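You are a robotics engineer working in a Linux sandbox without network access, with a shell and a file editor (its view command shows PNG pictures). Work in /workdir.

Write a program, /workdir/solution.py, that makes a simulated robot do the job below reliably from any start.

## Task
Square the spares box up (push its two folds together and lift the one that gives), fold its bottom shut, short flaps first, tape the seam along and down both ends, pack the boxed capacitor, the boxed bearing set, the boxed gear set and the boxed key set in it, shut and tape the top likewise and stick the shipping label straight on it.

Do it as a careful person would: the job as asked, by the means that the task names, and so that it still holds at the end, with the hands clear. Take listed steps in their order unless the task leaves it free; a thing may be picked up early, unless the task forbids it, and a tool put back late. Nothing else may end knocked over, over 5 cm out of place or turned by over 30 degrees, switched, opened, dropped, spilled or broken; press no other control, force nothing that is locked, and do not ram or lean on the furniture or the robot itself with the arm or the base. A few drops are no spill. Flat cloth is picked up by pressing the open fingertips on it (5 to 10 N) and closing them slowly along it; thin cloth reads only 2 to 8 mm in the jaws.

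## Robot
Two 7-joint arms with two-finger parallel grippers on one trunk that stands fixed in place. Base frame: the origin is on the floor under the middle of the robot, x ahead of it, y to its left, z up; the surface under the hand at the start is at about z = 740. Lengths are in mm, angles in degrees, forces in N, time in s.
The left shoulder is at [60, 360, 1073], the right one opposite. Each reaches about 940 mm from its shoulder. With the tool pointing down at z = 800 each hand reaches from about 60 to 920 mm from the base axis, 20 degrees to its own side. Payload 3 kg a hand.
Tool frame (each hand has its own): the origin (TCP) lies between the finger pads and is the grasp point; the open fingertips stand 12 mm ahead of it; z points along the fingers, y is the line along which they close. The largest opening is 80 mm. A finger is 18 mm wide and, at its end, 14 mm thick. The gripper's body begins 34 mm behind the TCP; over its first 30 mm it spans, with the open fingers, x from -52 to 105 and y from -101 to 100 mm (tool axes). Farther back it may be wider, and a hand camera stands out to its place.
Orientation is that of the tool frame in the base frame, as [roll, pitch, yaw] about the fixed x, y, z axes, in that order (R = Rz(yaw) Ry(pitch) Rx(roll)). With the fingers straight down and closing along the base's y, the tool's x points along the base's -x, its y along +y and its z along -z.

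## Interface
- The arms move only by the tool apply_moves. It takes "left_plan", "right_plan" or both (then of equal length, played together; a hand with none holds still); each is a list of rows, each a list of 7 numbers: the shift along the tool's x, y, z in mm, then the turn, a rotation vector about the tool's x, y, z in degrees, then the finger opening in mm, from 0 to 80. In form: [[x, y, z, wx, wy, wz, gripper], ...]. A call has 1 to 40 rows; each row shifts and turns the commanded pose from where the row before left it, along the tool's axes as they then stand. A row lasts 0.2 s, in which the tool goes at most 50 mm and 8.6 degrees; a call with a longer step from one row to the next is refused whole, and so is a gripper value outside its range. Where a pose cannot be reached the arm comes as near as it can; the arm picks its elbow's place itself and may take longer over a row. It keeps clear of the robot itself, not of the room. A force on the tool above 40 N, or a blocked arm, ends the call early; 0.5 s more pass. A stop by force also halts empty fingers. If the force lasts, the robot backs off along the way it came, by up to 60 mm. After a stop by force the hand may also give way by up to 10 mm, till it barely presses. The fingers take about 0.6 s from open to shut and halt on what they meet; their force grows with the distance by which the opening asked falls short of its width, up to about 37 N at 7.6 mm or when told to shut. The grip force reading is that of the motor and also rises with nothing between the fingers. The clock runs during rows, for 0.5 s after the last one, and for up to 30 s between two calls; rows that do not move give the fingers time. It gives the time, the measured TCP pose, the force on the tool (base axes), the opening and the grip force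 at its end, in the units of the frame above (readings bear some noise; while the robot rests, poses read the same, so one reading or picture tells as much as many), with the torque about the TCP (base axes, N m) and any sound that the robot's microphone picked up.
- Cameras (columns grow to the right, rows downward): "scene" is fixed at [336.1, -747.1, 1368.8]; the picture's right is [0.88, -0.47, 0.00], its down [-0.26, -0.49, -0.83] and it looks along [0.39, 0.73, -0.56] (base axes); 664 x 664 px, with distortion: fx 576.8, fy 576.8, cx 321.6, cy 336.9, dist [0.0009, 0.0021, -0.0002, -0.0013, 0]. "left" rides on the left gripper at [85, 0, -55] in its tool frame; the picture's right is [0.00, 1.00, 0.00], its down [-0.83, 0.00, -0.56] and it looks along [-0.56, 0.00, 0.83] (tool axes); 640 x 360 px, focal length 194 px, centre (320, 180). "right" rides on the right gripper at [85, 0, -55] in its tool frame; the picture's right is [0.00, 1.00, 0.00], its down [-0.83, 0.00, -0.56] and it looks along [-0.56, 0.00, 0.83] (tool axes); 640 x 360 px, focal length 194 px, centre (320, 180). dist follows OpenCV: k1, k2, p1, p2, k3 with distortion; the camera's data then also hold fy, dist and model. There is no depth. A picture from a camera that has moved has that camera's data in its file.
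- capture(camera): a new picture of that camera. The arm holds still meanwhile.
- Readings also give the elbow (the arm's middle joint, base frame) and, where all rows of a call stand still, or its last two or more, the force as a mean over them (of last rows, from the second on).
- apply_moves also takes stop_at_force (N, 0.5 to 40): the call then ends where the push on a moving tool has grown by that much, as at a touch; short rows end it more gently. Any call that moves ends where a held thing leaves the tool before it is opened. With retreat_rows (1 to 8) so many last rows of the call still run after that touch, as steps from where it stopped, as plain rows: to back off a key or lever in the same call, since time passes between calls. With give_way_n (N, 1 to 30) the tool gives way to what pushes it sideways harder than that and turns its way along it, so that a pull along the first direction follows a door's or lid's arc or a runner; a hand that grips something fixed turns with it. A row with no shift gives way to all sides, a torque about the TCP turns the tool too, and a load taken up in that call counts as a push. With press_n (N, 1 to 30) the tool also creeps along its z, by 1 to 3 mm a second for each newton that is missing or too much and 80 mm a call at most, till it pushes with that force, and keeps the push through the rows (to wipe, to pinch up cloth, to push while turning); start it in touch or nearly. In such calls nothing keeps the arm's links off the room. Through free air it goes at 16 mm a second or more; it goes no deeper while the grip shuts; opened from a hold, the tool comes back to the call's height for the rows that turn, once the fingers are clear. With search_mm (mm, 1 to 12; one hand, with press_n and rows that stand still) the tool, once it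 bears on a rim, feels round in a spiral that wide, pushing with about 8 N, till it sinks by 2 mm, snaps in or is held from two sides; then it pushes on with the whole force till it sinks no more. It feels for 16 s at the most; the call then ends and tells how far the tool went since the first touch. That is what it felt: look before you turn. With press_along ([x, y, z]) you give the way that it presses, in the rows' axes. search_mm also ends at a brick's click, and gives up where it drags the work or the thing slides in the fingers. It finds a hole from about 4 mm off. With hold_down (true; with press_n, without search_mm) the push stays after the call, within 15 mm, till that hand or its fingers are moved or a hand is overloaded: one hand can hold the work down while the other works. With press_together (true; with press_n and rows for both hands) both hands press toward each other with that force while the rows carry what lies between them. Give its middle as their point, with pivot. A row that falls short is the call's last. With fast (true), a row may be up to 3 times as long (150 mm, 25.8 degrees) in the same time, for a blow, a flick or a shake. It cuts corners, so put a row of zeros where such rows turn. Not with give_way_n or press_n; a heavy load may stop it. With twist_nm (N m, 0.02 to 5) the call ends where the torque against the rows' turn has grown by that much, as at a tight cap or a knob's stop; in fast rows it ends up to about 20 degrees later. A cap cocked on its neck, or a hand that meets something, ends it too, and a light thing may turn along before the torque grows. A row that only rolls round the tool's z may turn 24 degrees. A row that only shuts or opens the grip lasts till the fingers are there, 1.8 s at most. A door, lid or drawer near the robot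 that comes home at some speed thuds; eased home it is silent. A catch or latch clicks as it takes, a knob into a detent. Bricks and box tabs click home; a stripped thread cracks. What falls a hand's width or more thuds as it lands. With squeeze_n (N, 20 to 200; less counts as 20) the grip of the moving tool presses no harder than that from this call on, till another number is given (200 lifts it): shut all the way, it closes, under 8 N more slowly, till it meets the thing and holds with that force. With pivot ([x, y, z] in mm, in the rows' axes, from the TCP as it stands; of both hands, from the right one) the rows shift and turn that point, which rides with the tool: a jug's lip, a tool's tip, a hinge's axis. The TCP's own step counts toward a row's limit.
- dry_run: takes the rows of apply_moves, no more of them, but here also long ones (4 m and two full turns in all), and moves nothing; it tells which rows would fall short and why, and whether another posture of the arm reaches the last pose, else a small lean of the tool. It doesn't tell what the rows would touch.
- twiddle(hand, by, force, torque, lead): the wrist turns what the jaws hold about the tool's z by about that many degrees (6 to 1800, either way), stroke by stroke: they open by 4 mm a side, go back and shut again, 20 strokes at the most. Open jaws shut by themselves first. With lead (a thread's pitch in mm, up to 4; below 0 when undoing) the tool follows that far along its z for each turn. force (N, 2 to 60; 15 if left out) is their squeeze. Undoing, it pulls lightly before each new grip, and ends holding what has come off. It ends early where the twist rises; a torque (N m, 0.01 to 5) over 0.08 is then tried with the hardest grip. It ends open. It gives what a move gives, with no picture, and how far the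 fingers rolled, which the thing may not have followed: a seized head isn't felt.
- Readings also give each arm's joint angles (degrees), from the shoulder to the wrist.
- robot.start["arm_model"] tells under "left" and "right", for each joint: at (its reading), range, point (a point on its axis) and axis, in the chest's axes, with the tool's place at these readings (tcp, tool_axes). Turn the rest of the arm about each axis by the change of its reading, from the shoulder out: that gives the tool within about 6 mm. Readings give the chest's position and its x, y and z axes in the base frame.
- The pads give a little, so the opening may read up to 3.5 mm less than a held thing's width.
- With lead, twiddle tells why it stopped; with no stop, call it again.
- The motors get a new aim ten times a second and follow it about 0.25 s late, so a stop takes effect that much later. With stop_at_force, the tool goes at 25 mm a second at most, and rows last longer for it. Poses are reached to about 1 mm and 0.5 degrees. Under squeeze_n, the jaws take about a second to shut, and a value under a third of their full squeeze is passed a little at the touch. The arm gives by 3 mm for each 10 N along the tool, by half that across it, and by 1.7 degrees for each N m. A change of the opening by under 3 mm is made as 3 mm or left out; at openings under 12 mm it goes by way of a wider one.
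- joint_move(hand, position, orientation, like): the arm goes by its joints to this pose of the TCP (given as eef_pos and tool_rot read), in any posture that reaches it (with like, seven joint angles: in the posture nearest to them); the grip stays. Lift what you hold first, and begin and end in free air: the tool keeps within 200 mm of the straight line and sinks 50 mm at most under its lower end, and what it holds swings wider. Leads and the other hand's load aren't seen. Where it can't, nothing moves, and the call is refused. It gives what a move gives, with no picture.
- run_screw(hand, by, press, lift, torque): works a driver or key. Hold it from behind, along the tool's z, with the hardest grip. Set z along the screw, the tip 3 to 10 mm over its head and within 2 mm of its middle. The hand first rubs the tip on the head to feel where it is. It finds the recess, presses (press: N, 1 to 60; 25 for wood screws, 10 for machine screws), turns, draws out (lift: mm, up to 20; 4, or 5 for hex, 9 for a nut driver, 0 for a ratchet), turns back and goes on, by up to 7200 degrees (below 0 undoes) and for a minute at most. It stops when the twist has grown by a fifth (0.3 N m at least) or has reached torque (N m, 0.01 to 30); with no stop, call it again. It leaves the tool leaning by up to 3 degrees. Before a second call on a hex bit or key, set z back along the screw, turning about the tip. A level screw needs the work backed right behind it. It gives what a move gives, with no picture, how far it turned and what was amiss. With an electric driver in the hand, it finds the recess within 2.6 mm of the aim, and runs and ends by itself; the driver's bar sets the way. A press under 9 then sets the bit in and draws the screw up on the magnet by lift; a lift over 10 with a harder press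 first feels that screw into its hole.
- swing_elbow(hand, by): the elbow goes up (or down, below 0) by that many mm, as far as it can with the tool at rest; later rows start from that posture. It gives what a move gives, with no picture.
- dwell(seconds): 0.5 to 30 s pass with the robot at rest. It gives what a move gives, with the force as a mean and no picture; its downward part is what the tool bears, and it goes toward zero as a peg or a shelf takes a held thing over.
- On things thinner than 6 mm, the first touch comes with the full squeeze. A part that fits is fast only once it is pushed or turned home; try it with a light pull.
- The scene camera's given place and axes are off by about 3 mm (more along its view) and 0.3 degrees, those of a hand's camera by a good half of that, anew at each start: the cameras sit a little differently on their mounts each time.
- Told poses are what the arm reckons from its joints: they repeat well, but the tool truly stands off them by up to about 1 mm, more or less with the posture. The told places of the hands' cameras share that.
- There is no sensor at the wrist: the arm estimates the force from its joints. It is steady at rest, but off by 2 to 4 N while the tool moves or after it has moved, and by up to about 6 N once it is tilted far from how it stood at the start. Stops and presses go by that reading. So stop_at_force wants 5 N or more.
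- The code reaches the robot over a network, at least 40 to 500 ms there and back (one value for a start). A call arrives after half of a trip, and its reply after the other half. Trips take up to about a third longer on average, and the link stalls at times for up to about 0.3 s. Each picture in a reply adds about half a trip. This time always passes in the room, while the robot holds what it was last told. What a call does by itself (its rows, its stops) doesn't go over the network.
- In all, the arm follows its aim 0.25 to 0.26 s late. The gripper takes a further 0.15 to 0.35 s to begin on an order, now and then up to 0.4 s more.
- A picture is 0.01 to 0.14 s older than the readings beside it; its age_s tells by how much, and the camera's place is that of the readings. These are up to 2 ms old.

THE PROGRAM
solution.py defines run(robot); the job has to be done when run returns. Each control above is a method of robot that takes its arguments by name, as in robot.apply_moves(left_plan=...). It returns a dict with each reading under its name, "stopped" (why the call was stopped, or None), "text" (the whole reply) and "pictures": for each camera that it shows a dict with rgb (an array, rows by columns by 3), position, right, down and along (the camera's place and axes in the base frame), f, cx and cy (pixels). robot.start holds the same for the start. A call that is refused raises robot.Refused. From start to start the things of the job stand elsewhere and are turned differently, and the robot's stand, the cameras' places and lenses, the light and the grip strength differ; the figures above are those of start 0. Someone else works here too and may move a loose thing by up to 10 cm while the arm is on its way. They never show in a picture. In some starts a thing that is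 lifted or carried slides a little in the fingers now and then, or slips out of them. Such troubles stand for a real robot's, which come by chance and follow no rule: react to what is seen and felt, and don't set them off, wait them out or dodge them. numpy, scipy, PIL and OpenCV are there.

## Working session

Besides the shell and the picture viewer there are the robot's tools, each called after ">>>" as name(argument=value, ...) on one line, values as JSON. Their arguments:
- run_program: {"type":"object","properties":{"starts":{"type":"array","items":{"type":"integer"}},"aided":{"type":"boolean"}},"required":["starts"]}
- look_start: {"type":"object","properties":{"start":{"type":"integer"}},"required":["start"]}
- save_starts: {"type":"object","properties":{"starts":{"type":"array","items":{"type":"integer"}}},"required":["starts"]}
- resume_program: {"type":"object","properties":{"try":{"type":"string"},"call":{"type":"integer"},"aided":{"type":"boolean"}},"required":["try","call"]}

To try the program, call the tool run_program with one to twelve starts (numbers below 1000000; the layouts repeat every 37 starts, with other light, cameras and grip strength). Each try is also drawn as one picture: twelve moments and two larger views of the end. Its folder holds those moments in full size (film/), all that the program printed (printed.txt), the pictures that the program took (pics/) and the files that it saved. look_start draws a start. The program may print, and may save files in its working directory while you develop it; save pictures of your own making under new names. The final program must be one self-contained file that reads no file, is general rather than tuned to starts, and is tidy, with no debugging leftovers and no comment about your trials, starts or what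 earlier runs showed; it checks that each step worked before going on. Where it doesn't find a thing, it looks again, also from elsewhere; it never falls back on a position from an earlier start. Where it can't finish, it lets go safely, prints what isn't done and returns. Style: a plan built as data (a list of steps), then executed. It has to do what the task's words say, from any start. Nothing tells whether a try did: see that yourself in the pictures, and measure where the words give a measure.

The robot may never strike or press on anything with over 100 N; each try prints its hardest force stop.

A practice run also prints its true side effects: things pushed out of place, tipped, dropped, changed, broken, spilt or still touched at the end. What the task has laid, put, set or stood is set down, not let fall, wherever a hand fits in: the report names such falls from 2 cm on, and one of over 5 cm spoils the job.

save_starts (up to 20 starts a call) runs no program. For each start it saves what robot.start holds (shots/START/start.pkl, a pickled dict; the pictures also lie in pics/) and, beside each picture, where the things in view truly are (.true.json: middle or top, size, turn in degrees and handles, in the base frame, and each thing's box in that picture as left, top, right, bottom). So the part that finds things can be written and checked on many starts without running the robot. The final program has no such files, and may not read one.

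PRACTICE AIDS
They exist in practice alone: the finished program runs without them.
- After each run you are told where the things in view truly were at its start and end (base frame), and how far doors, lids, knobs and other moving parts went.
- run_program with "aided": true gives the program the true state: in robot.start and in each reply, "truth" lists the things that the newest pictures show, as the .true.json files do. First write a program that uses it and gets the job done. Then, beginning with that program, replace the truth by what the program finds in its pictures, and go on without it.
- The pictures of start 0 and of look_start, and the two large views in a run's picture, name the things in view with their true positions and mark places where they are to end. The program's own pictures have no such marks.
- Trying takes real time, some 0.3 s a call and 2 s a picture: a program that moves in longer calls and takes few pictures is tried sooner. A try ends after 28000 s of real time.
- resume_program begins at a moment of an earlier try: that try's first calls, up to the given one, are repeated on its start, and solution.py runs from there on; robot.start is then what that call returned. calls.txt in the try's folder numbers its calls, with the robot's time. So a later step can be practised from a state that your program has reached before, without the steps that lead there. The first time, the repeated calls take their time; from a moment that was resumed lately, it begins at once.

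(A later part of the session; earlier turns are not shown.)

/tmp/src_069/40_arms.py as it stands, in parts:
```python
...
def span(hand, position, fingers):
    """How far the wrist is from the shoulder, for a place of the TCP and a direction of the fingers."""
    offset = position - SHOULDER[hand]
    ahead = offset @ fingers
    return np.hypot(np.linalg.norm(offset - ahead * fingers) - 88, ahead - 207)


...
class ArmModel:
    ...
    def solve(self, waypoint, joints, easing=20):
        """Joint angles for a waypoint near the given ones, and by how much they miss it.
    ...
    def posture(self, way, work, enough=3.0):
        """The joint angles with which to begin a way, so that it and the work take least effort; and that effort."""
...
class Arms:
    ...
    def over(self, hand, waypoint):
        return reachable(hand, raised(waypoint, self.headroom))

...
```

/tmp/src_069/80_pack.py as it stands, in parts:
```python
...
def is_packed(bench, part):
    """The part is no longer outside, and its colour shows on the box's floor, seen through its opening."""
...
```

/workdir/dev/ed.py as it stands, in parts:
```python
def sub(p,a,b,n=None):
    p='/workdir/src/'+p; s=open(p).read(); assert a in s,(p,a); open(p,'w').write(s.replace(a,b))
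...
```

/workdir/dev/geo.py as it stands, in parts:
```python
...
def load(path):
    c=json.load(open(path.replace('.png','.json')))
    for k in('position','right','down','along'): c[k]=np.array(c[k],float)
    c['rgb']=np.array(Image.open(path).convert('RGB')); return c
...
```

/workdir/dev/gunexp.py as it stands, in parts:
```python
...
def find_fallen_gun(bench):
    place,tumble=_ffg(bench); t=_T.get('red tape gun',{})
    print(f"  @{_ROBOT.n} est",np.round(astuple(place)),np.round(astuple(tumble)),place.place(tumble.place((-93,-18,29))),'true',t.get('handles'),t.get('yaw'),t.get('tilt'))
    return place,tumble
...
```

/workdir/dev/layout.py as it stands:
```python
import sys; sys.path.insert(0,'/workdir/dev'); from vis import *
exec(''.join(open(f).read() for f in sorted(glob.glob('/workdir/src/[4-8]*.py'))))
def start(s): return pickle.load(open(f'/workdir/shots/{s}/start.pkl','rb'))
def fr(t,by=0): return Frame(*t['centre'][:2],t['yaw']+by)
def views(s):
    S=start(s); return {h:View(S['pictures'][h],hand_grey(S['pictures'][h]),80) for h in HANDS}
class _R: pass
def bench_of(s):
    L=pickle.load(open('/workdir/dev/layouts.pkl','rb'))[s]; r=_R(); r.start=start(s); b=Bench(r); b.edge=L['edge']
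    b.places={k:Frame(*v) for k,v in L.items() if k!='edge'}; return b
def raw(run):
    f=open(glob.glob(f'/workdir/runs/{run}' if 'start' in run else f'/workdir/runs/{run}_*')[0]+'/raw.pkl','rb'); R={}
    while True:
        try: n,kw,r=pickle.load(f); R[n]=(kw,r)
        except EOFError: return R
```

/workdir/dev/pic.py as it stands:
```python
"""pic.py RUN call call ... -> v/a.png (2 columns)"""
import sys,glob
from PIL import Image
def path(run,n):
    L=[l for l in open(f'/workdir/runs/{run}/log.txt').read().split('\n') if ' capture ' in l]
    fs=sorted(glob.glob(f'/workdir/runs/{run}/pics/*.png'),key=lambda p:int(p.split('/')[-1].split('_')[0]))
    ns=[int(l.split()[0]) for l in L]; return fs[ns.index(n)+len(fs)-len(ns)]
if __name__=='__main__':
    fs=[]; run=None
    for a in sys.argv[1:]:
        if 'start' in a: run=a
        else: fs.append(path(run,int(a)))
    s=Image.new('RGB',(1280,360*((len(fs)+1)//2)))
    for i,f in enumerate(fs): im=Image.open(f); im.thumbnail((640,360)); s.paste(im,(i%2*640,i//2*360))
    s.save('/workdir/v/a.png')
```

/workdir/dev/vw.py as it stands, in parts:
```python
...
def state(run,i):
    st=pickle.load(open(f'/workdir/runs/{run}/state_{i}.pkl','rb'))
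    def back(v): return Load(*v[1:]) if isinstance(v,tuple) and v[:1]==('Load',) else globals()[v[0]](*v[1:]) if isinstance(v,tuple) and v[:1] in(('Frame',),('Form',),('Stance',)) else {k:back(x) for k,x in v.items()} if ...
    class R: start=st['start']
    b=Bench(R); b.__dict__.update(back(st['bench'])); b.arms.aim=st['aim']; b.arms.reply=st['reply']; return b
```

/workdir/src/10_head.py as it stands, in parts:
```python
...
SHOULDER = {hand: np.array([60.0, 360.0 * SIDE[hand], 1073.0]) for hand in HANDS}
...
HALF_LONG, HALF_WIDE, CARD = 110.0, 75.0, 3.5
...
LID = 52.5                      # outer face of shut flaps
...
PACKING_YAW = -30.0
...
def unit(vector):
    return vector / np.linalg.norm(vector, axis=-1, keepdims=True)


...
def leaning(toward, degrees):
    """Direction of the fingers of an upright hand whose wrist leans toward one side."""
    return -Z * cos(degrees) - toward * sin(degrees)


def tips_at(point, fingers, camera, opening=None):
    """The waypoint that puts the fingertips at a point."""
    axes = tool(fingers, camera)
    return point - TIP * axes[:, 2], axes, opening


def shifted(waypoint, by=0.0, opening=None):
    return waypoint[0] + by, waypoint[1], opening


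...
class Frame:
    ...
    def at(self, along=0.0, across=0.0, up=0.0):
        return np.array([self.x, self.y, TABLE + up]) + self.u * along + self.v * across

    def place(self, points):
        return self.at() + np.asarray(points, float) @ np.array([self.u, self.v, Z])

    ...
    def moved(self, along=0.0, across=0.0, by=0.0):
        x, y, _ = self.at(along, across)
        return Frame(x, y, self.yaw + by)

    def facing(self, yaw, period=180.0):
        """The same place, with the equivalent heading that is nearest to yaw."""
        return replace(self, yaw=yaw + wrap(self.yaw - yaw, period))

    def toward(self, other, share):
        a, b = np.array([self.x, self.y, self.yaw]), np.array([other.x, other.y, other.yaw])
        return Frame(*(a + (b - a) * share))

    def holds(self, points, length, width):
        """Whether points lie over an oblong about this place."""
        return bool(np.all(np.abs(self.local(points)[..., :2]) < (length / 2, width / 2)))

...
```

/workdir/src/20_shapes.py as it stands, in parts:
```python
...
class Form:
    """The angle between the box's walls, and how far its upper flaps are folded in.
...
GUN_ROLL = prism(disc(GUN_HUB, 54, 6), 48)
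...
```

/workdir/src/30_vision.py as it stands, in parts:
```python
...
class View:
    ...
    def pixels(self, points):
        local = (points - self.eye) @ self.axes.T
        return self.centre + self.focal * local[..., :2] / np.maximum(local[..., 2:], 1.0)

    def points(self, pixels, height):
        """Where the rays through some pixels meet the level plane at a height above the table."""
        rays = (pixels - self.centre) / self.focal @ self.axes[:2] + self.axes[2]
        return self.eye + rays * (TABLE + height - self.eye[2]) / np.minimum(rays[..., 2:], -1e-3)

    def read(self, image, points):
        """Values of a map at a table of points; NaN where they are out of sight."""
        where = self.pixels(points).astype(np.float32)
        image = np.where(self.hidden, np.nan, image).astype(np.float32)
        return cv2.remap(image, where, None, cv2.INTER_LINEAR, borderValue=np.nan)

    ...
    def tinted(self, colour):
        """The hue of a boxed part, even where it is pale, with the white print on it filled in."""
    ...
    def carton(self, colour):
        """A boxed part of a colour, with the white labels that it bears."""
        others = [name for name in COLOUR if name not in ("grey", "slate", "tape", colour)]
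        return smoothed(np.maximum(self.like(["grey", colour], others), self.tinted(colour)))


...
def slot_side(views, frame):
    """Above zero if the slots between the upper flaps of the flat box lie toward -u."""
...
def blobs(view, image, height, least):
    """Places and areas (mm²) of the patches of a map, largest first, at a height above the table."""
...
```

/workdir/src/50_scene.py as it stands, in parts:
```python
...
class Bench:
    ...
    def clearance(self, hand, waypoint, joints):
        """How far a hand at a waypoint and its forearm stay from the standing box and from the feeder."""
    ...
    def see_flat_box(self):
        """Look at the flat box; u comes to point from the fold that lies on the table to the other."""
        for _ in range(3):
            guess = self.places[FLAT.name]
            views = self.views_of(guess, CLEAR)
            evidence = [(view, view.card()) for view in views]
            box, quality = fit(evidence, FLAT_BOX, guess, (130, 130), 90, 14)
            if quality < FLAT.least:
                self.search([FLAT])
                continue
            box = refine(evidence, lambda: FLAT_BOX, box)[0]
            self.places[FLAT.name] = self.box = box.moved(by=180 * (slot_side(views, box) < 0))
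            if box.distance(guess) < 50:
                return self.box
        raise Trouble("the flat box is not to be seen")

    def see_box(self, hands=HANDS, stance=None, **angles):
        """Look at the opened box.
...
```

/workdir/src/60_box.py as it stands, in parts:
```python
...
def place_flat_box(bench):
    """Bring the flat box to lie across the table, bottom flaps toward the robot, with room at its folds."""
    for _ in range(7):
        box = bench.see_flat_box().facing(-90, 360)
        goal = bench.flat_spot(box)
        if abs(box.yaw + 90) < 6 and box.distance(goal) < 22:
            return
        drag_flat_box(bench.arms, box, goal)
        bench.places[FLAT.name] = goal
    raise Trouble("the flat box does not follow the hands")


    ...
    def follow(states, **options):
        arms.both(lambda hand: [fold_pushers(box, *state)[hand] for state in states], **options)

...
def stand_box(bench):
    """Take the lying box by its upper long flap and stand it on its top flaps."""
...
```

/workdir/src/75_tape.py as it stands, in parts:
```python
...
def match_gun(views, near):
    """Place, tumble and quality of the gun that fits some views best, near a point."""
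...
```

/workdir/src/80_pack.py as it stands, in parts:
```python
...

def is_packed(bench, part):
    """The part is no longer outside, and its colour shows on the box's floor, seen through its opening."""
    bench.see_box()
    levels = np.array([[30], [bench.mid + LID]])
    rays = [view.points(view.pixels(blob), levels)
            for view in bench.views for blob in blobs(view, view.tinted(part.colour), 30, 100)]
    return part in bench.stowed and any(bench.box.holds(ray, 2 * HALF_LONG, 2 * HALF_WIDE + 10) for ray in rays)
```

```bash
cd /workdir; cat > /tmp/c.py <<'E'
exec(open('/workdir/dev/vw.py').read())
np.set_printoptions(precision=0,suppress=True,linewidth=200)
class Stop(Exception): pass
def go(run):
    b=state(run,2); A=b.arms; A.park=lambda *a:None
    def travel(goals,ahead):
        m=A.models['left']; goal=goals['left']; via=A.over('left',shifted(goal,70*Y))
        way,work=[via,A.over('left',goal),goal],[goal,*ahead('left')]
        found=[]
        for k,seed in enumerate(m.USUAL+m.UNUSUAL):
            j,miss=m.solve(way[0],np.array(seed,float))
            if miss<2 and all(np.abs(j-o).max()>15 for o,*_ in found):
                j1,s1,_=m.follow(j,way); j2,s2,a2=m.follow(j1,work)
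                found.append((j,k,round(s1,1),round(s2,1),round(a2,1),j1,j2))
        print(run,b.box)
        for f in sorted(found,key=lambda f:sum(f[2:5]))[:5]: print('  ',*f)
        raise Stop
    A.travel=travel
    with suppress(Stop): stand_box(b)
for r in sys.argv[1:]: go(r)
E
python3 /tmp/c.py 075_start26 075_start37 075_start43 075_start56 075_start66 075_start70 075_start71
```

```text
075_start26 Frame(x=np.float64(572.7182300039029), y=np.float64(-90.51866133907289), yaw=np.float64(265.7356263187289))
   [ -16.  -44.   64.  152. -103.   18.   62.] 23 16.0 524.8 0.9 [-41. -44. 102. 141. -98.  27.  76.] [ -76.  -24.  119.  139. -164.   38.  109.]
   [ 157.   56. -111.  150. -103.    6.   69.] 9 25.8 574.9 0.8 [144.  78. -87. 141. -79.  -3.  74.] [127.  99. -77. 147. -11. -33.  21.]
   [ 153.   74. -102.  163.  -24.  -14.    5.] 8 18.7 590.3 0.7 [146.  84. -80. 151. -17.  -9.  21.] [127.  98. -76. 147.  -9. -33.  18.]
   [-27. -75.  76. 162. -34. -14.  13.] 1 19.1 595.0 0.7 [-34. -84.  98. 150. -26.  -9.  28.] [-53. -99. 104. 147. -10. -33.  20.]
   [ -32.  -70.   93.  138.  150.   -9. -159.] 28 31.3 626.7 4.2 [ -42.  -82.  112.  123.  150.  -14. -141.] [-141.  -88.   43.   25.  164.  136. -207.]
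075_start37 Frame(x=np.float64(561.7920940164015), y=np.float64(-93.34863100607502), yaw=np.float64(-91.68836438921052))
   [  24.  -20.   34.  154. -101.   48.   50.] 0 0.0 0.0 1.1 [  26.   15.   41.  142. -111.   74.   61.] [  5.  35.  39.  88. -24.  65. -41.]
   [  77.  -18.  -16.  154. -106.   63.   46.] 5 0.0 1.6 1.4 [  80.   12.  -14.  142. -105.   64.   64.] [ 47.  30. -14.  89.   8.  62. -59.]
   [ -65.   29.  128.  156. -112.   79.   41.] 22 7.9 16.9 6.0 [-54. -23. 119. 141. -98.  49.  67.] [-114.  -35.  142.   88.   23.   65.  -67.]
   [ 158.   72. -102.  162.  -28.   -6.    9.] 8 20.5 22.9 4.7 [149.  80. -80. 149. -21.  -2.  24.] [ 65.  35. -37.  88.  22.  65. -67.]
   [-13. -45.  66. 153. -90.  20.  53.] 23 18.2 25.2 5.6 [-39. -47. 102. 140. -87.  27.  69.] [-114.  -35.  142.   88.   23.   65.  -67.]
075_start43 Frame(x=np.float64(595.0379275039704), y=np.float64(-61.04711862755681), yaw=np.float64(-89.72299662155528))
   [  23.  -19.   30.  153. -105.   47.   51.] 0 0.0 0.0 1.1 [  25.   13.   37.  143. -113.   72.   62.] [  6.  36.  36.  85. -22.  66. -44.]
   [  73.  -18.  -19.  154. -110.   61.   46.] 5 0.0 0.0 1.4 [  77.   11.  -16.  142. -109.   62.   65.] [ 45.  31. -14.  86.   8.  63. -61.]
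   [ -66.   32.  124.  156. -117.   79.   39.] 22 6.7 16.8 6.2 [ -54.  -27.  114.  141. -101.   44.   70.] [-118.  -36.  144.   85.   22.   66.  -68.]
   [-18. -41.  64. 152. -99.  21.  58.] 23 15.0 21.4 5.9 [-45. -42. 104. 140. -95.  31.  72.] [-118.  -36.  144.   85.   23.   66.  -69.]
   [ 150.   73. -101.  162.  -24.  -11.    6.] 8 18.6 25.7 4.5 [144.  82. -80. 150. -17.  -6.  21.] [ 61.  36. -35.  85.  22.  66. -68.]
075_start56 Frame(x=np.float64(590.015365954382), y=np.float64(-1.7320390262624015), yaw=np.float64(-90.224406722428))
   [  18.  -28.   27.  160. -112.   39.   55.] 0 0.0 0.0 1.1 [  17.    5.   40.  152. -117.   67.   67.] [  5.  26.  31.  98. -15.  60. -49.]
   [  69.  -28.  -22.  162. -116.   59.   45.] 5 0.2 0.0 1.6 [  76.    5.  -19.  152. -115.   63.   69.] [ 54.  25. -26.  98.  12.  60. -66.]
   [   2.  -33.   41.  159. -112.   31.   59.] 26 0.0 0.0 1.8 [  -8.    9.   64.  153. -118.   71.   65.] [-12.  34.  52.  97. -29.  64. -41.]
   [ -78.   44.  127.  165. -124.   79.   34.] 22 2.0 12.2 3.5 [ -51.  -15.  108.  151. -112.   53.   73.] [-15.  37.  57.  97. -34.  66. -38.]
   [ -16.  -47.   58.  157. -114.   16.   70.] 23 11.6 19.2 3.6 [ -40.  -43.   97.  148. -106.   28.   83.] [-17.  38.  60.  96. -36.  66. -37.]
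075_start66 Frame(x=np.float64(580.9471429951501), y=np.float64(-48.489033181107395), yaw=np.float64(-91.74902338930971))
   [  21.  -25.   30.  157. -108.   42.   53.] 0 0.0 0.0 1.1 [  21.   11.   40.  147. -115.   70.   64.] [  3.  27.  33.  98. -16.  60. -48.]
   [  73.  -23.  -19.  159. -112.   60.   46.] 5 0.0 0.0 1.5 [  78.    9.  -16.  147. -112.   63.   67.] [ 51.  25. -23.  98.  11.  59. -65.]
   [ -71.   38.  126.  161. -120.   79.   38.] 22 4.1 15.7 3.8 [ -50.  -24.  111.  145. -105.   46.   73.] [-19.  42.  65.  96. -41.  69. -35.]
   [ -16.  -47.   62.  154. -105.   16.   64.] 23 15.4 22.1 5.2 [-40. -47.  99. 144. -99.  25.  79.] [-110.  -31.  134.   97.   25.   62.  -73.]
   [ 153.   74. -103.  166.  -25.  -15.    5.] 8 16.3 23.8 5.0 [147.  84. -79. 154. -17. -10.  22.] [ 69.  30. -44.  97.  23.  62. -73.]
075_start70 Frame(x=np.float64(583.19203035637), y=np.float64(-185.8128579344146), yaw=np.float64(-89.67117489883768))
   [ 34.  -0.  32. 136. -98.  63.  45.] 0 0.0 0.0 1.2 [  40.   27.   31.  123. -107.   78.   54.] [ 22.  55.  41.  55. -33.  80. -35.]
   [-10.  -1.  75. 136. -97.  62.  45.] 1 0.0 0.0 2.3 [  17.   40.   58.  124. -118.   93.   49.] [ 13.  66.  68.  53. -58.  88. -29.]
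   [ 80.  -0. -15. 136. -98.  63.  45.] 5 3.7 5.9 1.3 [ 81.  24. -13. 122. -96.  63.  56.] [ 41.  49.   4.  56.  -3.  75. -46.]
   [153.  19. -93. 136. -88.  46.  46.] 9 21.1 24.9 2.6 [122.  41. -59. 123. -78.  39.  55.] [ 52.  50. -16.  56.  12.  76. -52.]
   [-25. -13.  88. 136. -91.  52.  46.] 23 20.6 24.9 7.4 [-59. -41. 122. 123. -79.  40.  55.] [-124.  -51.  156.   56.   19.   77.  -54.]
075_start71 Frame(x=np.float64(559.6595840171943), y=np.float64(-151.9449064609074), yaw=np.float64(-90.7363117589615))
   [ 30.  -9.  35. 144. -97.  58.  47.] 0 0.7 0.0 1.1 [  35.   23.   37.  132. -107.   79.   57.] [  9.  42.  41.  79. -28.  70. -37.]
   [ 80.  -7. -14. 144. -99.  65.  46.] 5 4.1 5.8 1.3 [ 82.  19. -12. 131. -99.  64.  60.] [ 43.  35.  -5.  80.   3.  66. -53.]
   [ -54.   14.  122.  145. -104.   74.   44.] 22 15.7 22.6 6.7 [-57. -32. 123. 131. -87.  45.  61.] [-119.  -38.  149.   79.   20.   68.  -62.]
   [-14. -31.  74. 144. -84.  36.  47.] 23 20.1 26.1 6.4 [-48. -42. 113. 131. -80.  36.  60.] [-118.  -39.  148.   79.   21.   68.  -62.]
   [ 161.   42. -104.  145.  -77.   26.   45.] 9 23.2 28.6 3.5 [137.  52. -73. 132. -71.  26.  56.] [ 59.  38. -28.  79.  18.  67. -60.]
```

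```bash
cd /workdir; PYTHONPATH=dev python3 - <<'E'
from ed import *
sub('10_head.py','''        a, b = np.array([self.x, self.y, self.yaw]), np.array([other.x, other.y, other.yaw])
''','''        a, b = np.array(astuple(self)), np.array(astuple(other.facing(self.yaw, 360)))
''')
sub('60_box.py','''        box = bench.see_flat_box().facing(-90, 360)
''','''        box = bench.see_flat_box()
''')
sub('50_scene.py','''box.moved(by=180 * (slot_side(views, box) < 0))
''','''box.moved(by=180 * (slot_side(views, box) < 0)).facing(-90, 360)
''')
cut_new='''def is_packed(bench, part):
    """The part is no longer outside, and it shows on the box's floor: in its quarter, or elsewhere by its colour."""
    bench.see_box()
    box, levels = bench.box.facing(PACKING_YAW), np.array([[30], [bench.mid + LID]])
    quarter = box.place([[(part.along * a, part.across * b, 30) for a in range(10, 106, 4)] for b in range(8, 72, 4)])
    cover = np.nan_to_num([view.read(view.carton(part.colour), quarter) for view in bench.views]).max(axis=0).mean()
    rays = [view.points(view.pixels(blob), levels)
            for view in bench.views for blob in blobs(view, view.tinted(part.colour), 30, 100)]
    return part in bench.stowed and (cover > 0.23 or any(box.holds(ray, 2 * HALF_LONG, 2 * HALF_WIDE + 10) for ray in rays))


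'''
s=open('src/80_pack.py').read(); s=s[:s.index('def is_packed')]+cut_new; open('src/80_pack.py','w').write(s)
E
grep -E "^[0-9]+ |>>" runs/075_start56/log.txt | sed -n '100,135p' | sed 's/| l [^|]*//' | cut -c1-230; grep -n "refined" runs/075_start56/log.txt | tail -8; python3 dev/pic.py 075_start56 111 112 114 115
```

```text
100 t222.9 apply_moves take_gun:1436<tape_seam:1668<outcome:1977 | r [ 561.2 -442.9  823.2] F[ 0.1 -0.2  1.5] w55.7
101 t226.1 apply_moves take:892<take_gun:1437<tape_seam:1668 | r [ 569.9 -445.2  767.5] F[-0.6  0.   1. ] w55.7
102 t227.9 apply_moves grip:738<take:894<take_gun:1437 | r [ 569.5 -445.2  767.6] F[-0.5 -0.3  0.5] w22.1
103 t227.9 capture look:686<handle_pixels:1443<bring_gun:1614 right
104 t230.7 apply_moves bring_gun:1615<tape_seam:1671<outcome:1977 | r [ 569.5 -444.8  918.2] F[-0.1 -0.6 -4.7] w22.1
105 t237.7 apply_moves bring_gun:1616<tape_seam:1671<outcome:1977 | r [ 794.8  -35.9 1141.8] F[-0.9 -0.9  1.5] w12.8
      >> heard: thud
106 t237.7 capture look:686<handle_pixels:1443<bring_gun:1617 right
107 t238.9 apply_moves withdraw:1656<tape_seam:1673<outcome:1977 | r [ 794.4  -35.8 1143. ] F[-1.7 -0.9  1. ] w0.0 STOP stopped in row 1 (right hand): the held thing left the tool; the commanded pose is now the measured one
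      >> stopped in row 1 (right hand): the held thing left the tool; the commanded pose is now the measured one
108 t240.1 apply_moves grip:738<get_clear:1963<outcome:1982 | r [ 794.4  -35.8 1143. ] F[-1.7 -0.9  1.2] w0.0
109 t241.3 apply_moves get_clear:1967<outcome:1982<attempt:1988 | r [ 794.5  -35.7 1142.9] F[-1.7 -0.4  1.3] w0.0
110 t242.5 apply_moves rise:749<get_clear:1968<outcome:1982 | r [ 794.6  -35.7 1142.8] F[-2.3 -1.2  0.6] w0.0
111 t246.6 joint_move swing:754<travel:786<peer:806 | r [ 580.9 -211.6 1109.7] F[0.3 0.5 1.6] w0.0
112 t249.8 apply_moves cross:765<travel:787<peer:806 | r [ 580.9 -141.  1109.9] F[ 1.  -1.   1.3] w80.0
113 t249.8 capture look:686<peer:807<views_of:924 left
114 t249.8 capture look:686<peer:807<views_of:924 right
115 t253.6 apply_moves cross:765<travel:787<park:801 | r [ 469.6 -440.1 1100.6] F[0.7 0.1 0.2] w80.0
116 t256.9 apply_moves cross:765<travel:787<peer:806 | r [ 469.6 -440.  1100.7] F[0.5 0.6 1.4] w80.0
117 t256.9 capture look:686<peer:807<is_taped:1686 left
118 t260.5 apply_moves cross:765<travel:787<peer:806 | r [ 470.4 -289.5 1149.7] F[-0.4 -0.5 -0.7] w80.0
119 t260.5 capture look:686<peer:807<views_from:920 left
120 t260.5 capture look:686<peer:807<views_from:920 right
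121 t262.8 apply_moves cross:765<travel:787<peer:806 | r [ 599.5 -370.6 1150.4] F[-0.4 -0.2  0.1] w80.0
122 t262.8 capture look:686<peer:807<views_from:920 left
123 t262.8 capture look:686<peer:807<views_from:920 right
124 t266.6 apply_moves cross:765<travel:787<peer:806 | r [ 780.6 -188.4 1089.9] F[ 0.  -0.7  2.1] w80.0
125 t266.6 capture look:686<peer:807<views_of:924 left
126 t266.6 capture look:686<peer:807<views_of:924 right
127 t277.8 apply_moves cross:765<travel:787<park:801 | r [ 780.6 -187.9 1090.4] F[0.2 0.8 0. ] w80.0
128 t280.3 apply_moves cross:765<travel:787<peer:806 | r [ 577.7 -140.5 1109.6] F[-0.6 -0.5  1.1] w80.0
129 t280.3 capture look:686<peer:807<views_of:924 left
130 t280.3 capture look:686<peer:807<views_of:924 right
131 t284.0 apply_moves cross:765<travel:787<park:801 | r [ 469.8 -439.8 1100.2] F[ 0.  -0.1 -0.1] w80.0
132 t287.4 apply_moves cross:765<travel:787<peer:806 | r [ 469.9 -439.5 1100.3] F[-0.2 -0.4  0.1] w80.0
133 t287.4 capture look:686<peer:807<is_taped:1686 left
516:      fit refined [904.9 -30.5 154.1] [115.2  40.7  -0. ] q0.49
518:      fit refined [911.5 -19.8 147. ] [-91.8  38.4  -0. ] q0.50
520:      fit refined [1067.5  -32.3   66.5] [174.7  48.2  -0. ] q0.37
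522:      fit refined [921.3 -10.4 172.8] [ 6.6 -8.7  2.9] q0.41
530:      fit refined [602.7 -15.2  -6. ] [90.6 90.  54.8 55.1] q0.83
532:      fit refined [602.7 -15.2  -5.9] [90.5 90.  54.9 55.3] q0.82
534:      fit refined [602.7 -15.3  -5.9] [90.6 90.  54.9 55.1] q0.83
536:      fit refined [602.6 -15.2  -6. ] [90.6 90.  55.1 75.8] q0.74Traceback (most recent call last):
  File "/workdir/dev/pic.py", line 12, in <module>
    else: fs.append(path(run,int(a)))
                    ~~~~^^^^^^^^^^^^
  File "/workdir/dev/pic.py", line 7, in path
    ns=[int(l.split()[0]) for l in L]; return fs[ns.index(n)+len(fs)-len(ns)]
                                                 ~~~~~~~~^^^
ValueError: 111 is not in list
```

View /workdir/runs/075_start56/film.png

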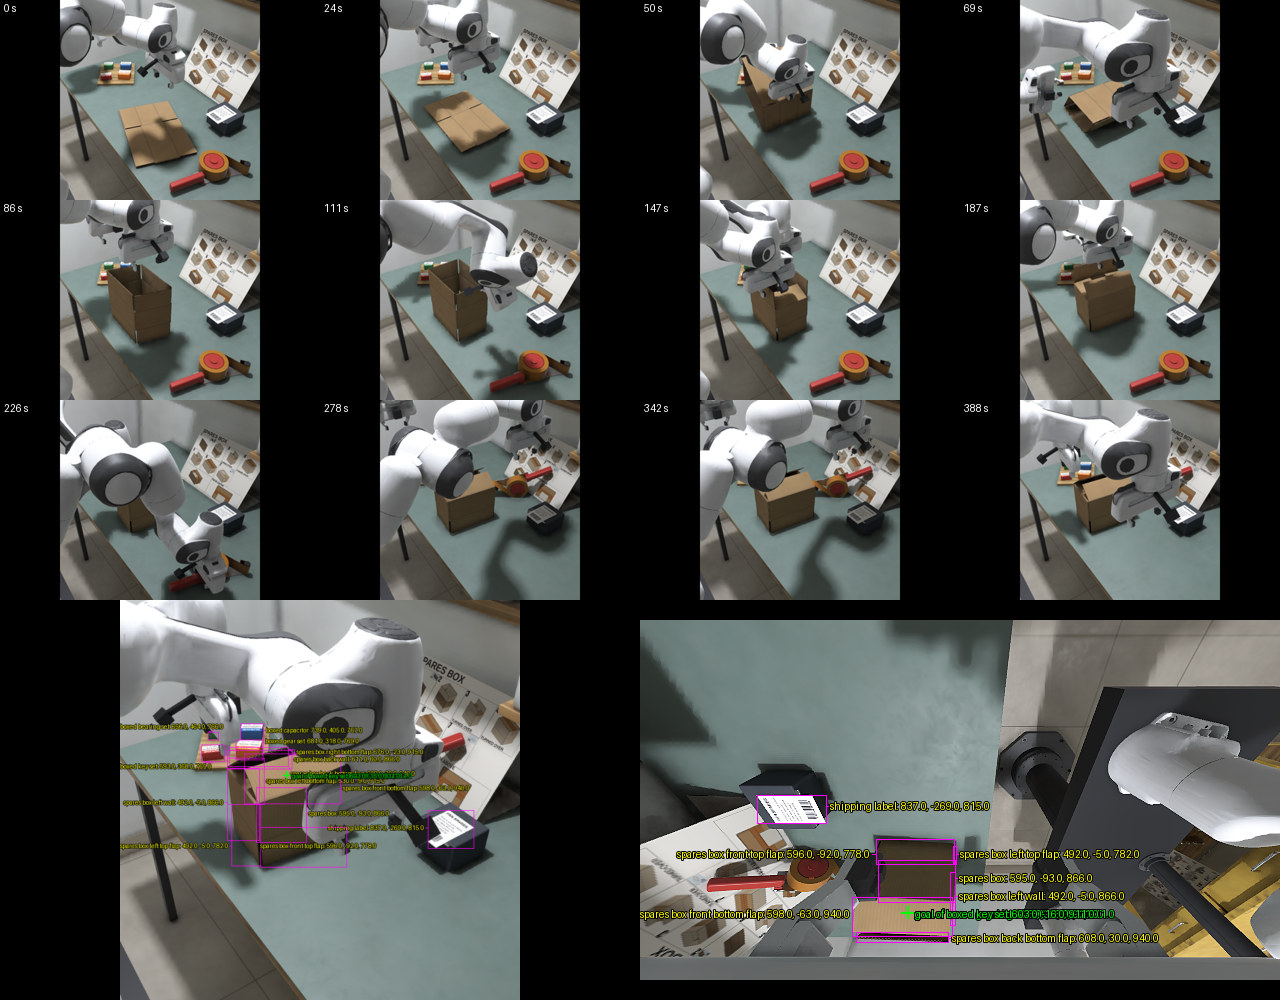

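```bash
cd /workdir; grep -l "bring_gun" runs/0[5-7]*/log.txt | wc -l; for f in $(grep -l "bring_gun" runs/0[4-7]*/log.txt); do awk -v f=$f '/apply_moves.*bring_gun/{l=$0; sub(/\| l [^|]*/,"",l); match(l,/w[0-9.]+/); w=substr(l,RSTART+1,RLENGTH-1); n=split(l,a," w"); if (a[n]+0<20||a[n]+0>24) print f, substr(l,1,220)}' $f; done; cat > /tmp/d.py <<'E'
exec(open('/workdir/dev/layout.py').read())
for d in sorted(glob.glob('/workdir/runs/075_*'))+['/workdir/runs/069_start32']:
    R=raw(d.split('/')[-1]); L=[int(l.split()[0]) for l in open(d+'/log.txt') if 'apply_moves bring_gun' in l][:3]
    print(d[-11:],[(len(R[n][0]['right_plan']),R[n][1]['right_gripper_force'],R[n][1]['right_width'],R[n][1]['right_wrist_torque']) for n in L[:2]], [R[n][1]['right_eef_pos'] for n in L[1:2]])
E
python3 /tmp/d.py
```

```text
44
runs/067_start22/log.txt 418 t929.3 apply_moves bring_gun:1560<tape_seam:1615<outcome:1896 | r [ 761.5 -123.4 1064.7] F[ 0.3 -5.4  7.4] w0.0 STOP stopped in row 28 (right hand): the held thing left the tool; the commanded pose is now the measure
runs/069_start32/log.txt 100 t222.8 apply_moves bring_gun:1584<tape_seam:1639<outcome:1945 | r [ 617.2 -438.5 1034.9] F[ 3.4 -2.  -2.5] w0.0 STOP stopped in row 14 (right hand): the held thing left the tool; the commanded pose is now the measure
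runs/075_start56/log.txt 105 t237.7 apply_moves bring_gun:1616<tape_seam:1671<outcome:1977 | r [ 794.8  -35.9 1141.8] F[-0.9 -0.9  1.5] w12.8
075_start26 [] []
075_start32 [(10, 28.2, 22.0, [-0.08, 0.23, -0.01]), (32, 28.0, 22.0, [0.02, -0.19, 0.56])] [[817.9, -158.1, 1140.7]]
075_start37 [(10, 33.4, 22.0, [-0.35, 0.24, 0.0]), (32, 32.8, 22.0, [0.03, 0.09, 0.39])] [[789.8, -121.1, 1142.1]]
075_start43 [(10, 33.2, 21.8, [-0.1, 0.26, 0.11]), (32, 32.5, 21.8, [-0.41, 0.33, 0.34])] [[814.2, -82.8, 1141.3]]
075_start56 [(10, 22.0, 22.1, [-0.01, 0.04, -0.14]), (32, 0.0, 12.8, [-0.18, -0.44, -0.25])] [[794.8, -35.9, 1141.8]]
075_start59 [(10, 44.1, 22.0, [-0.1, 0.21, -0.08]), (32, 44.0, 22.0, [0.06, 0.58, 0.17])] [[846.3, -152.2, 1142.3]]
075_start64 [(10, 43.8, 22.1, [-0.43, 0.12, 0.16]), (32, 44.3, 22.1, [0.16, 0.18, 0.39])] [[839.2, -154.4, 1140.3]]
075_start66 [(10, 26.9, 22.0, [-0.14, 0.19, 0.03]), (32, 27.0, 22.0, [0.25, -0.04, 0.03])] [[774.0, -109.9, 1143.2]]
075_start67 [(10, 28.7, 22.1, [-0.61, 0.33, 0.05]), (32, 29.7, 22.1, [-0.32, 0.67, 0.15])] [[797.0, -52.4, 1140.2]]
075_start70 [(10, 37.7, 22.1, [0.04, -0.05, -0.02]), (32, 38.0, 22.1, [0.21, -0.27, -0.01])] [[812.6, -209.1, 1141.8]]
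075_start71 [(10, 38.6, 22.0, [-0.16, 0.1, -0.15]), (32, 39.1, 22.0, [0.3, -0.4, 0.35])] [[841.3, -171.0, 1140.9]]
075_start73 [(10, 41.1, 22.1, [0.02, 0.42, -0.12]), (32, 40.7, 22.1, [0.35, 0.08, -0.23])] [[839.4, -152.9, 1141.9]]
069_start32 [(10, 28.4, 22.0, [-0.07, 0.43, 0.16]), (32, 21.5, 0.0, [0.22, -0.19, 0.5])] [[617.2, -438.5, 1034.9]]
```

```bash
cd /workdir; cat > /tmp/f.py <<'E'
exec(open('/workdir/dev/vw.py').read())
np.set_printoptions(precision=0,suppress=True,linewidth=200)
run='075_start56'
for n in (120,123,126): print(pickle.load(open(f'runs/{run}/truth_{n}.pkl','rb')).get('red tape gun'))
b=state(run,8); b.form=Form(90,90,55,55)
vs=[view(run,126),view(run,125)]
place,tumble,q=match_gun(vs,np.array([950,-40,790.])); print(place,tumble,q)
print('handle',place.place(tumble.place((-93,-18,29))),place.place(tumble.place((-42,-18,29))))
away=unit(place.at()-b.box.at())
roll, inward = place.place(tumble.place(np.vstack(GUN_ROLL))), unit((SHOULDER["right"] - place.at()) * (1, 1, 0))
top = roll[roll[:, 2] > roll[:, 2].max() - 4]
middle, rim = top.mean(axis=0), top[np.argmax(top @ inward)]
print(middle,rim)
for w in [tips_at(middle, leaning(away, 15), away)]+[tips_at((middle + 2 * rim) / 3, leaning(inward, lean), -inward) for lean in (25, 35, 45,55)]:
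    j,e=b.arms.models['right'].posture([w],[w],np.inf); print(j,e,b.clearance('right',w,j),span('right',w[0],w[1][:,2]))
E
python3 /tmp/f.py; python3 dev/pic.py 075_start56 122 123 125 126
```

```text
None
None
None
Frame(x=np.float64(912.3030903228444), y=np.float64(-18.978465463253265), yaw=np.float64(144.0937294746276)) Tumble(roll=np.float64(-97.3788467520685), pitch=np.float64(23.726202830547173), lift=np.float64(-0.000690550832782735)) 0.3646951648349769
handle [998. -84. 873.] [960. -57. 852.]
[919.  -2. 852.] [911.   3. 851.]
[  19.   80.    9.   17.   -5.   97. -146.] 1189.5923924138756 69.27603278945666 897.4154825382985
[  22.   79.    3.   29.   -4.   47. -178.] 1043.6190578411063 0.8046741261324044 757.0168355699478
[  21.   81.    5.   30.   -8.   34. -176.] 1021.1736008524674 -32.45931886488137 735.0963415552825
[  22.   82.    1.   33.   -4.   20. -176.] 1002.9549952724639 -55.0 721.4737211688035
[  20.   85.    6.   34.  -18.    6. -167.] 19.870989402195285 -55.0 717.0375869122914
```

View /workdir/v/a.png

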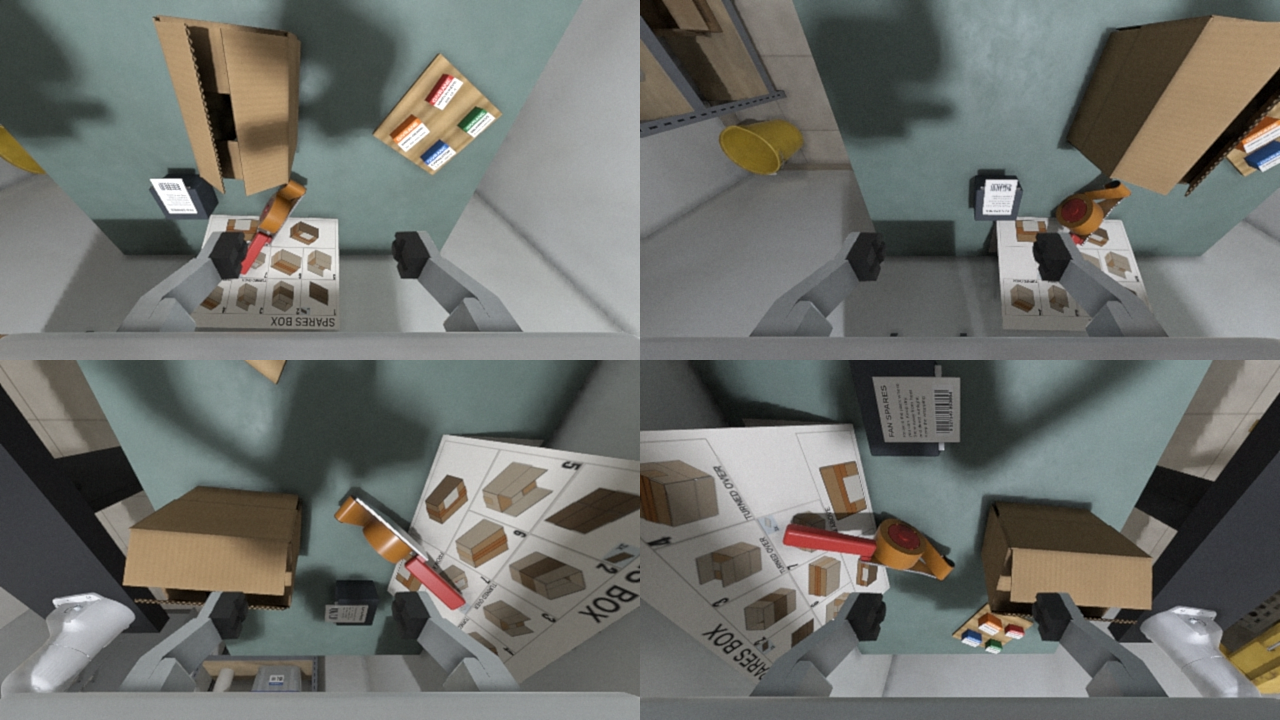

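```bash
cd /workdir; cat dev/guns.py; cat runs/067_start22/printed.txt | tail -5 | cut -c1-200; python3 dev/guns.py
```

```text
exec(open('/workdir/dev/vw.py').read())
import time
np.set_printoptions(precision=0,suppress=True)
CASES=[('069_start32',(115,117,118),(668,-240)),('069_start32',(121,123,124),(668,-240)),('069_start32',(127,129,130),(668,-240)),
 ('057_start5',(114,117),(870,-370)),('057_start5',(117,120),(870,-370)),('056_start4',(171,174),(900,-150)),('062_start13',(105,107,108),None),('063_start13',(139,141,142),None),('063_start13',(157,159,160),None),('067_start22',(0,),None)][:9]
def draw(v,run,n,place,t):
    im=np.array(Image.open(path(run,n)).convert('RGB')); m=v.gun()
    im=np.hstack([im,np.dstack([m*255]*3).astype(np.uint8)]); S=2; im=cv2.resize(im,None,fx=S,fy=S)
    keep,_=outline(v,t.shape,place,5); px=v.pixels(place.place(edge_points(t.shape,5)[0][keep]))
    for p in px: cv2.circle(im,tuple(((p+.25)*S).astype(int)),1,(0,255,255),-1)
    c=(v.pixels(place.at(up=30))*S).astype(int); x=np.clip(c[0]-130,0,1280-260); y=np.clip(c[1]-130,0,720-260)
    return np.hstack([im[y:y+260,x:x+260],im[y:y+260,x+1280:x+1280+260]])
rows=[]
for run,ns,near in CASES:
    V=[view(run,n) for n in ns]
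    near=np.array([*near,790.]) if near else blobs(V[-1],V[-1].red(),50,900)[0]
    t=time.time(); place,tu,q=match_gun(V,near); print(run,ns,np.array(astuple(place)),np.array(astuple(tu)),round(q,2),round(time.time()-t))
    r=np.hstack([draw(v,run,n,place,tu) for v,n in zip(V,ns)]); rows.append(np.pad(r,((0,0),(0,1560-r.shape[1]),(0,0))))
Image.fromarray(np.vstack([rows[i] for i in (0,2,3,5)])).save('/workdir/v/a.png')
tape the top: the right hand stopped (stopped in row 28 (right hand): the held thing left the tool; the commanded pose is now the measured one)
tape the top: the right hand stopped (out of reach)
FAILED 21@335 tape the top t1030 e[-0.4 0.7 0.3] [90 90 80 79]/89.9 [90 90 90 90]
069_start32 (115, 117, 118) [ 736. -348.  -50.] [186.  -5.  -0.] 0.31 12
069_start32 (121, 123, 124) [ 739. -343.  -51.] [191.  -6.  -0.] 0.24 11
069_start32 (127, 129, 130) [ 739. -343.  311.] [188.  -0.   0.] 0.22 11
057_start5 (114, 117) [ 774. -190.   60.] [-115.   13.    0.] 0.31 8
057_start5 (117, 120) [ 703. -320.  243.] [-90.   3.   0.] 0.56 8
056_start4 (171, 174) [837. -27. 184.] [-99.  20.   0.] 0.47 7
062_start13 (105, 107, 108) [ 570. -467.    6.] [0 0 6] 0.85 1
063_start13 (139, 141, 142) [ 587. -343.  270.] [0 0 6] 0.8 2
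063_start13 (157, 159, 160) [ 576. -479.    0.] [0 0 6] 0.85 1
```

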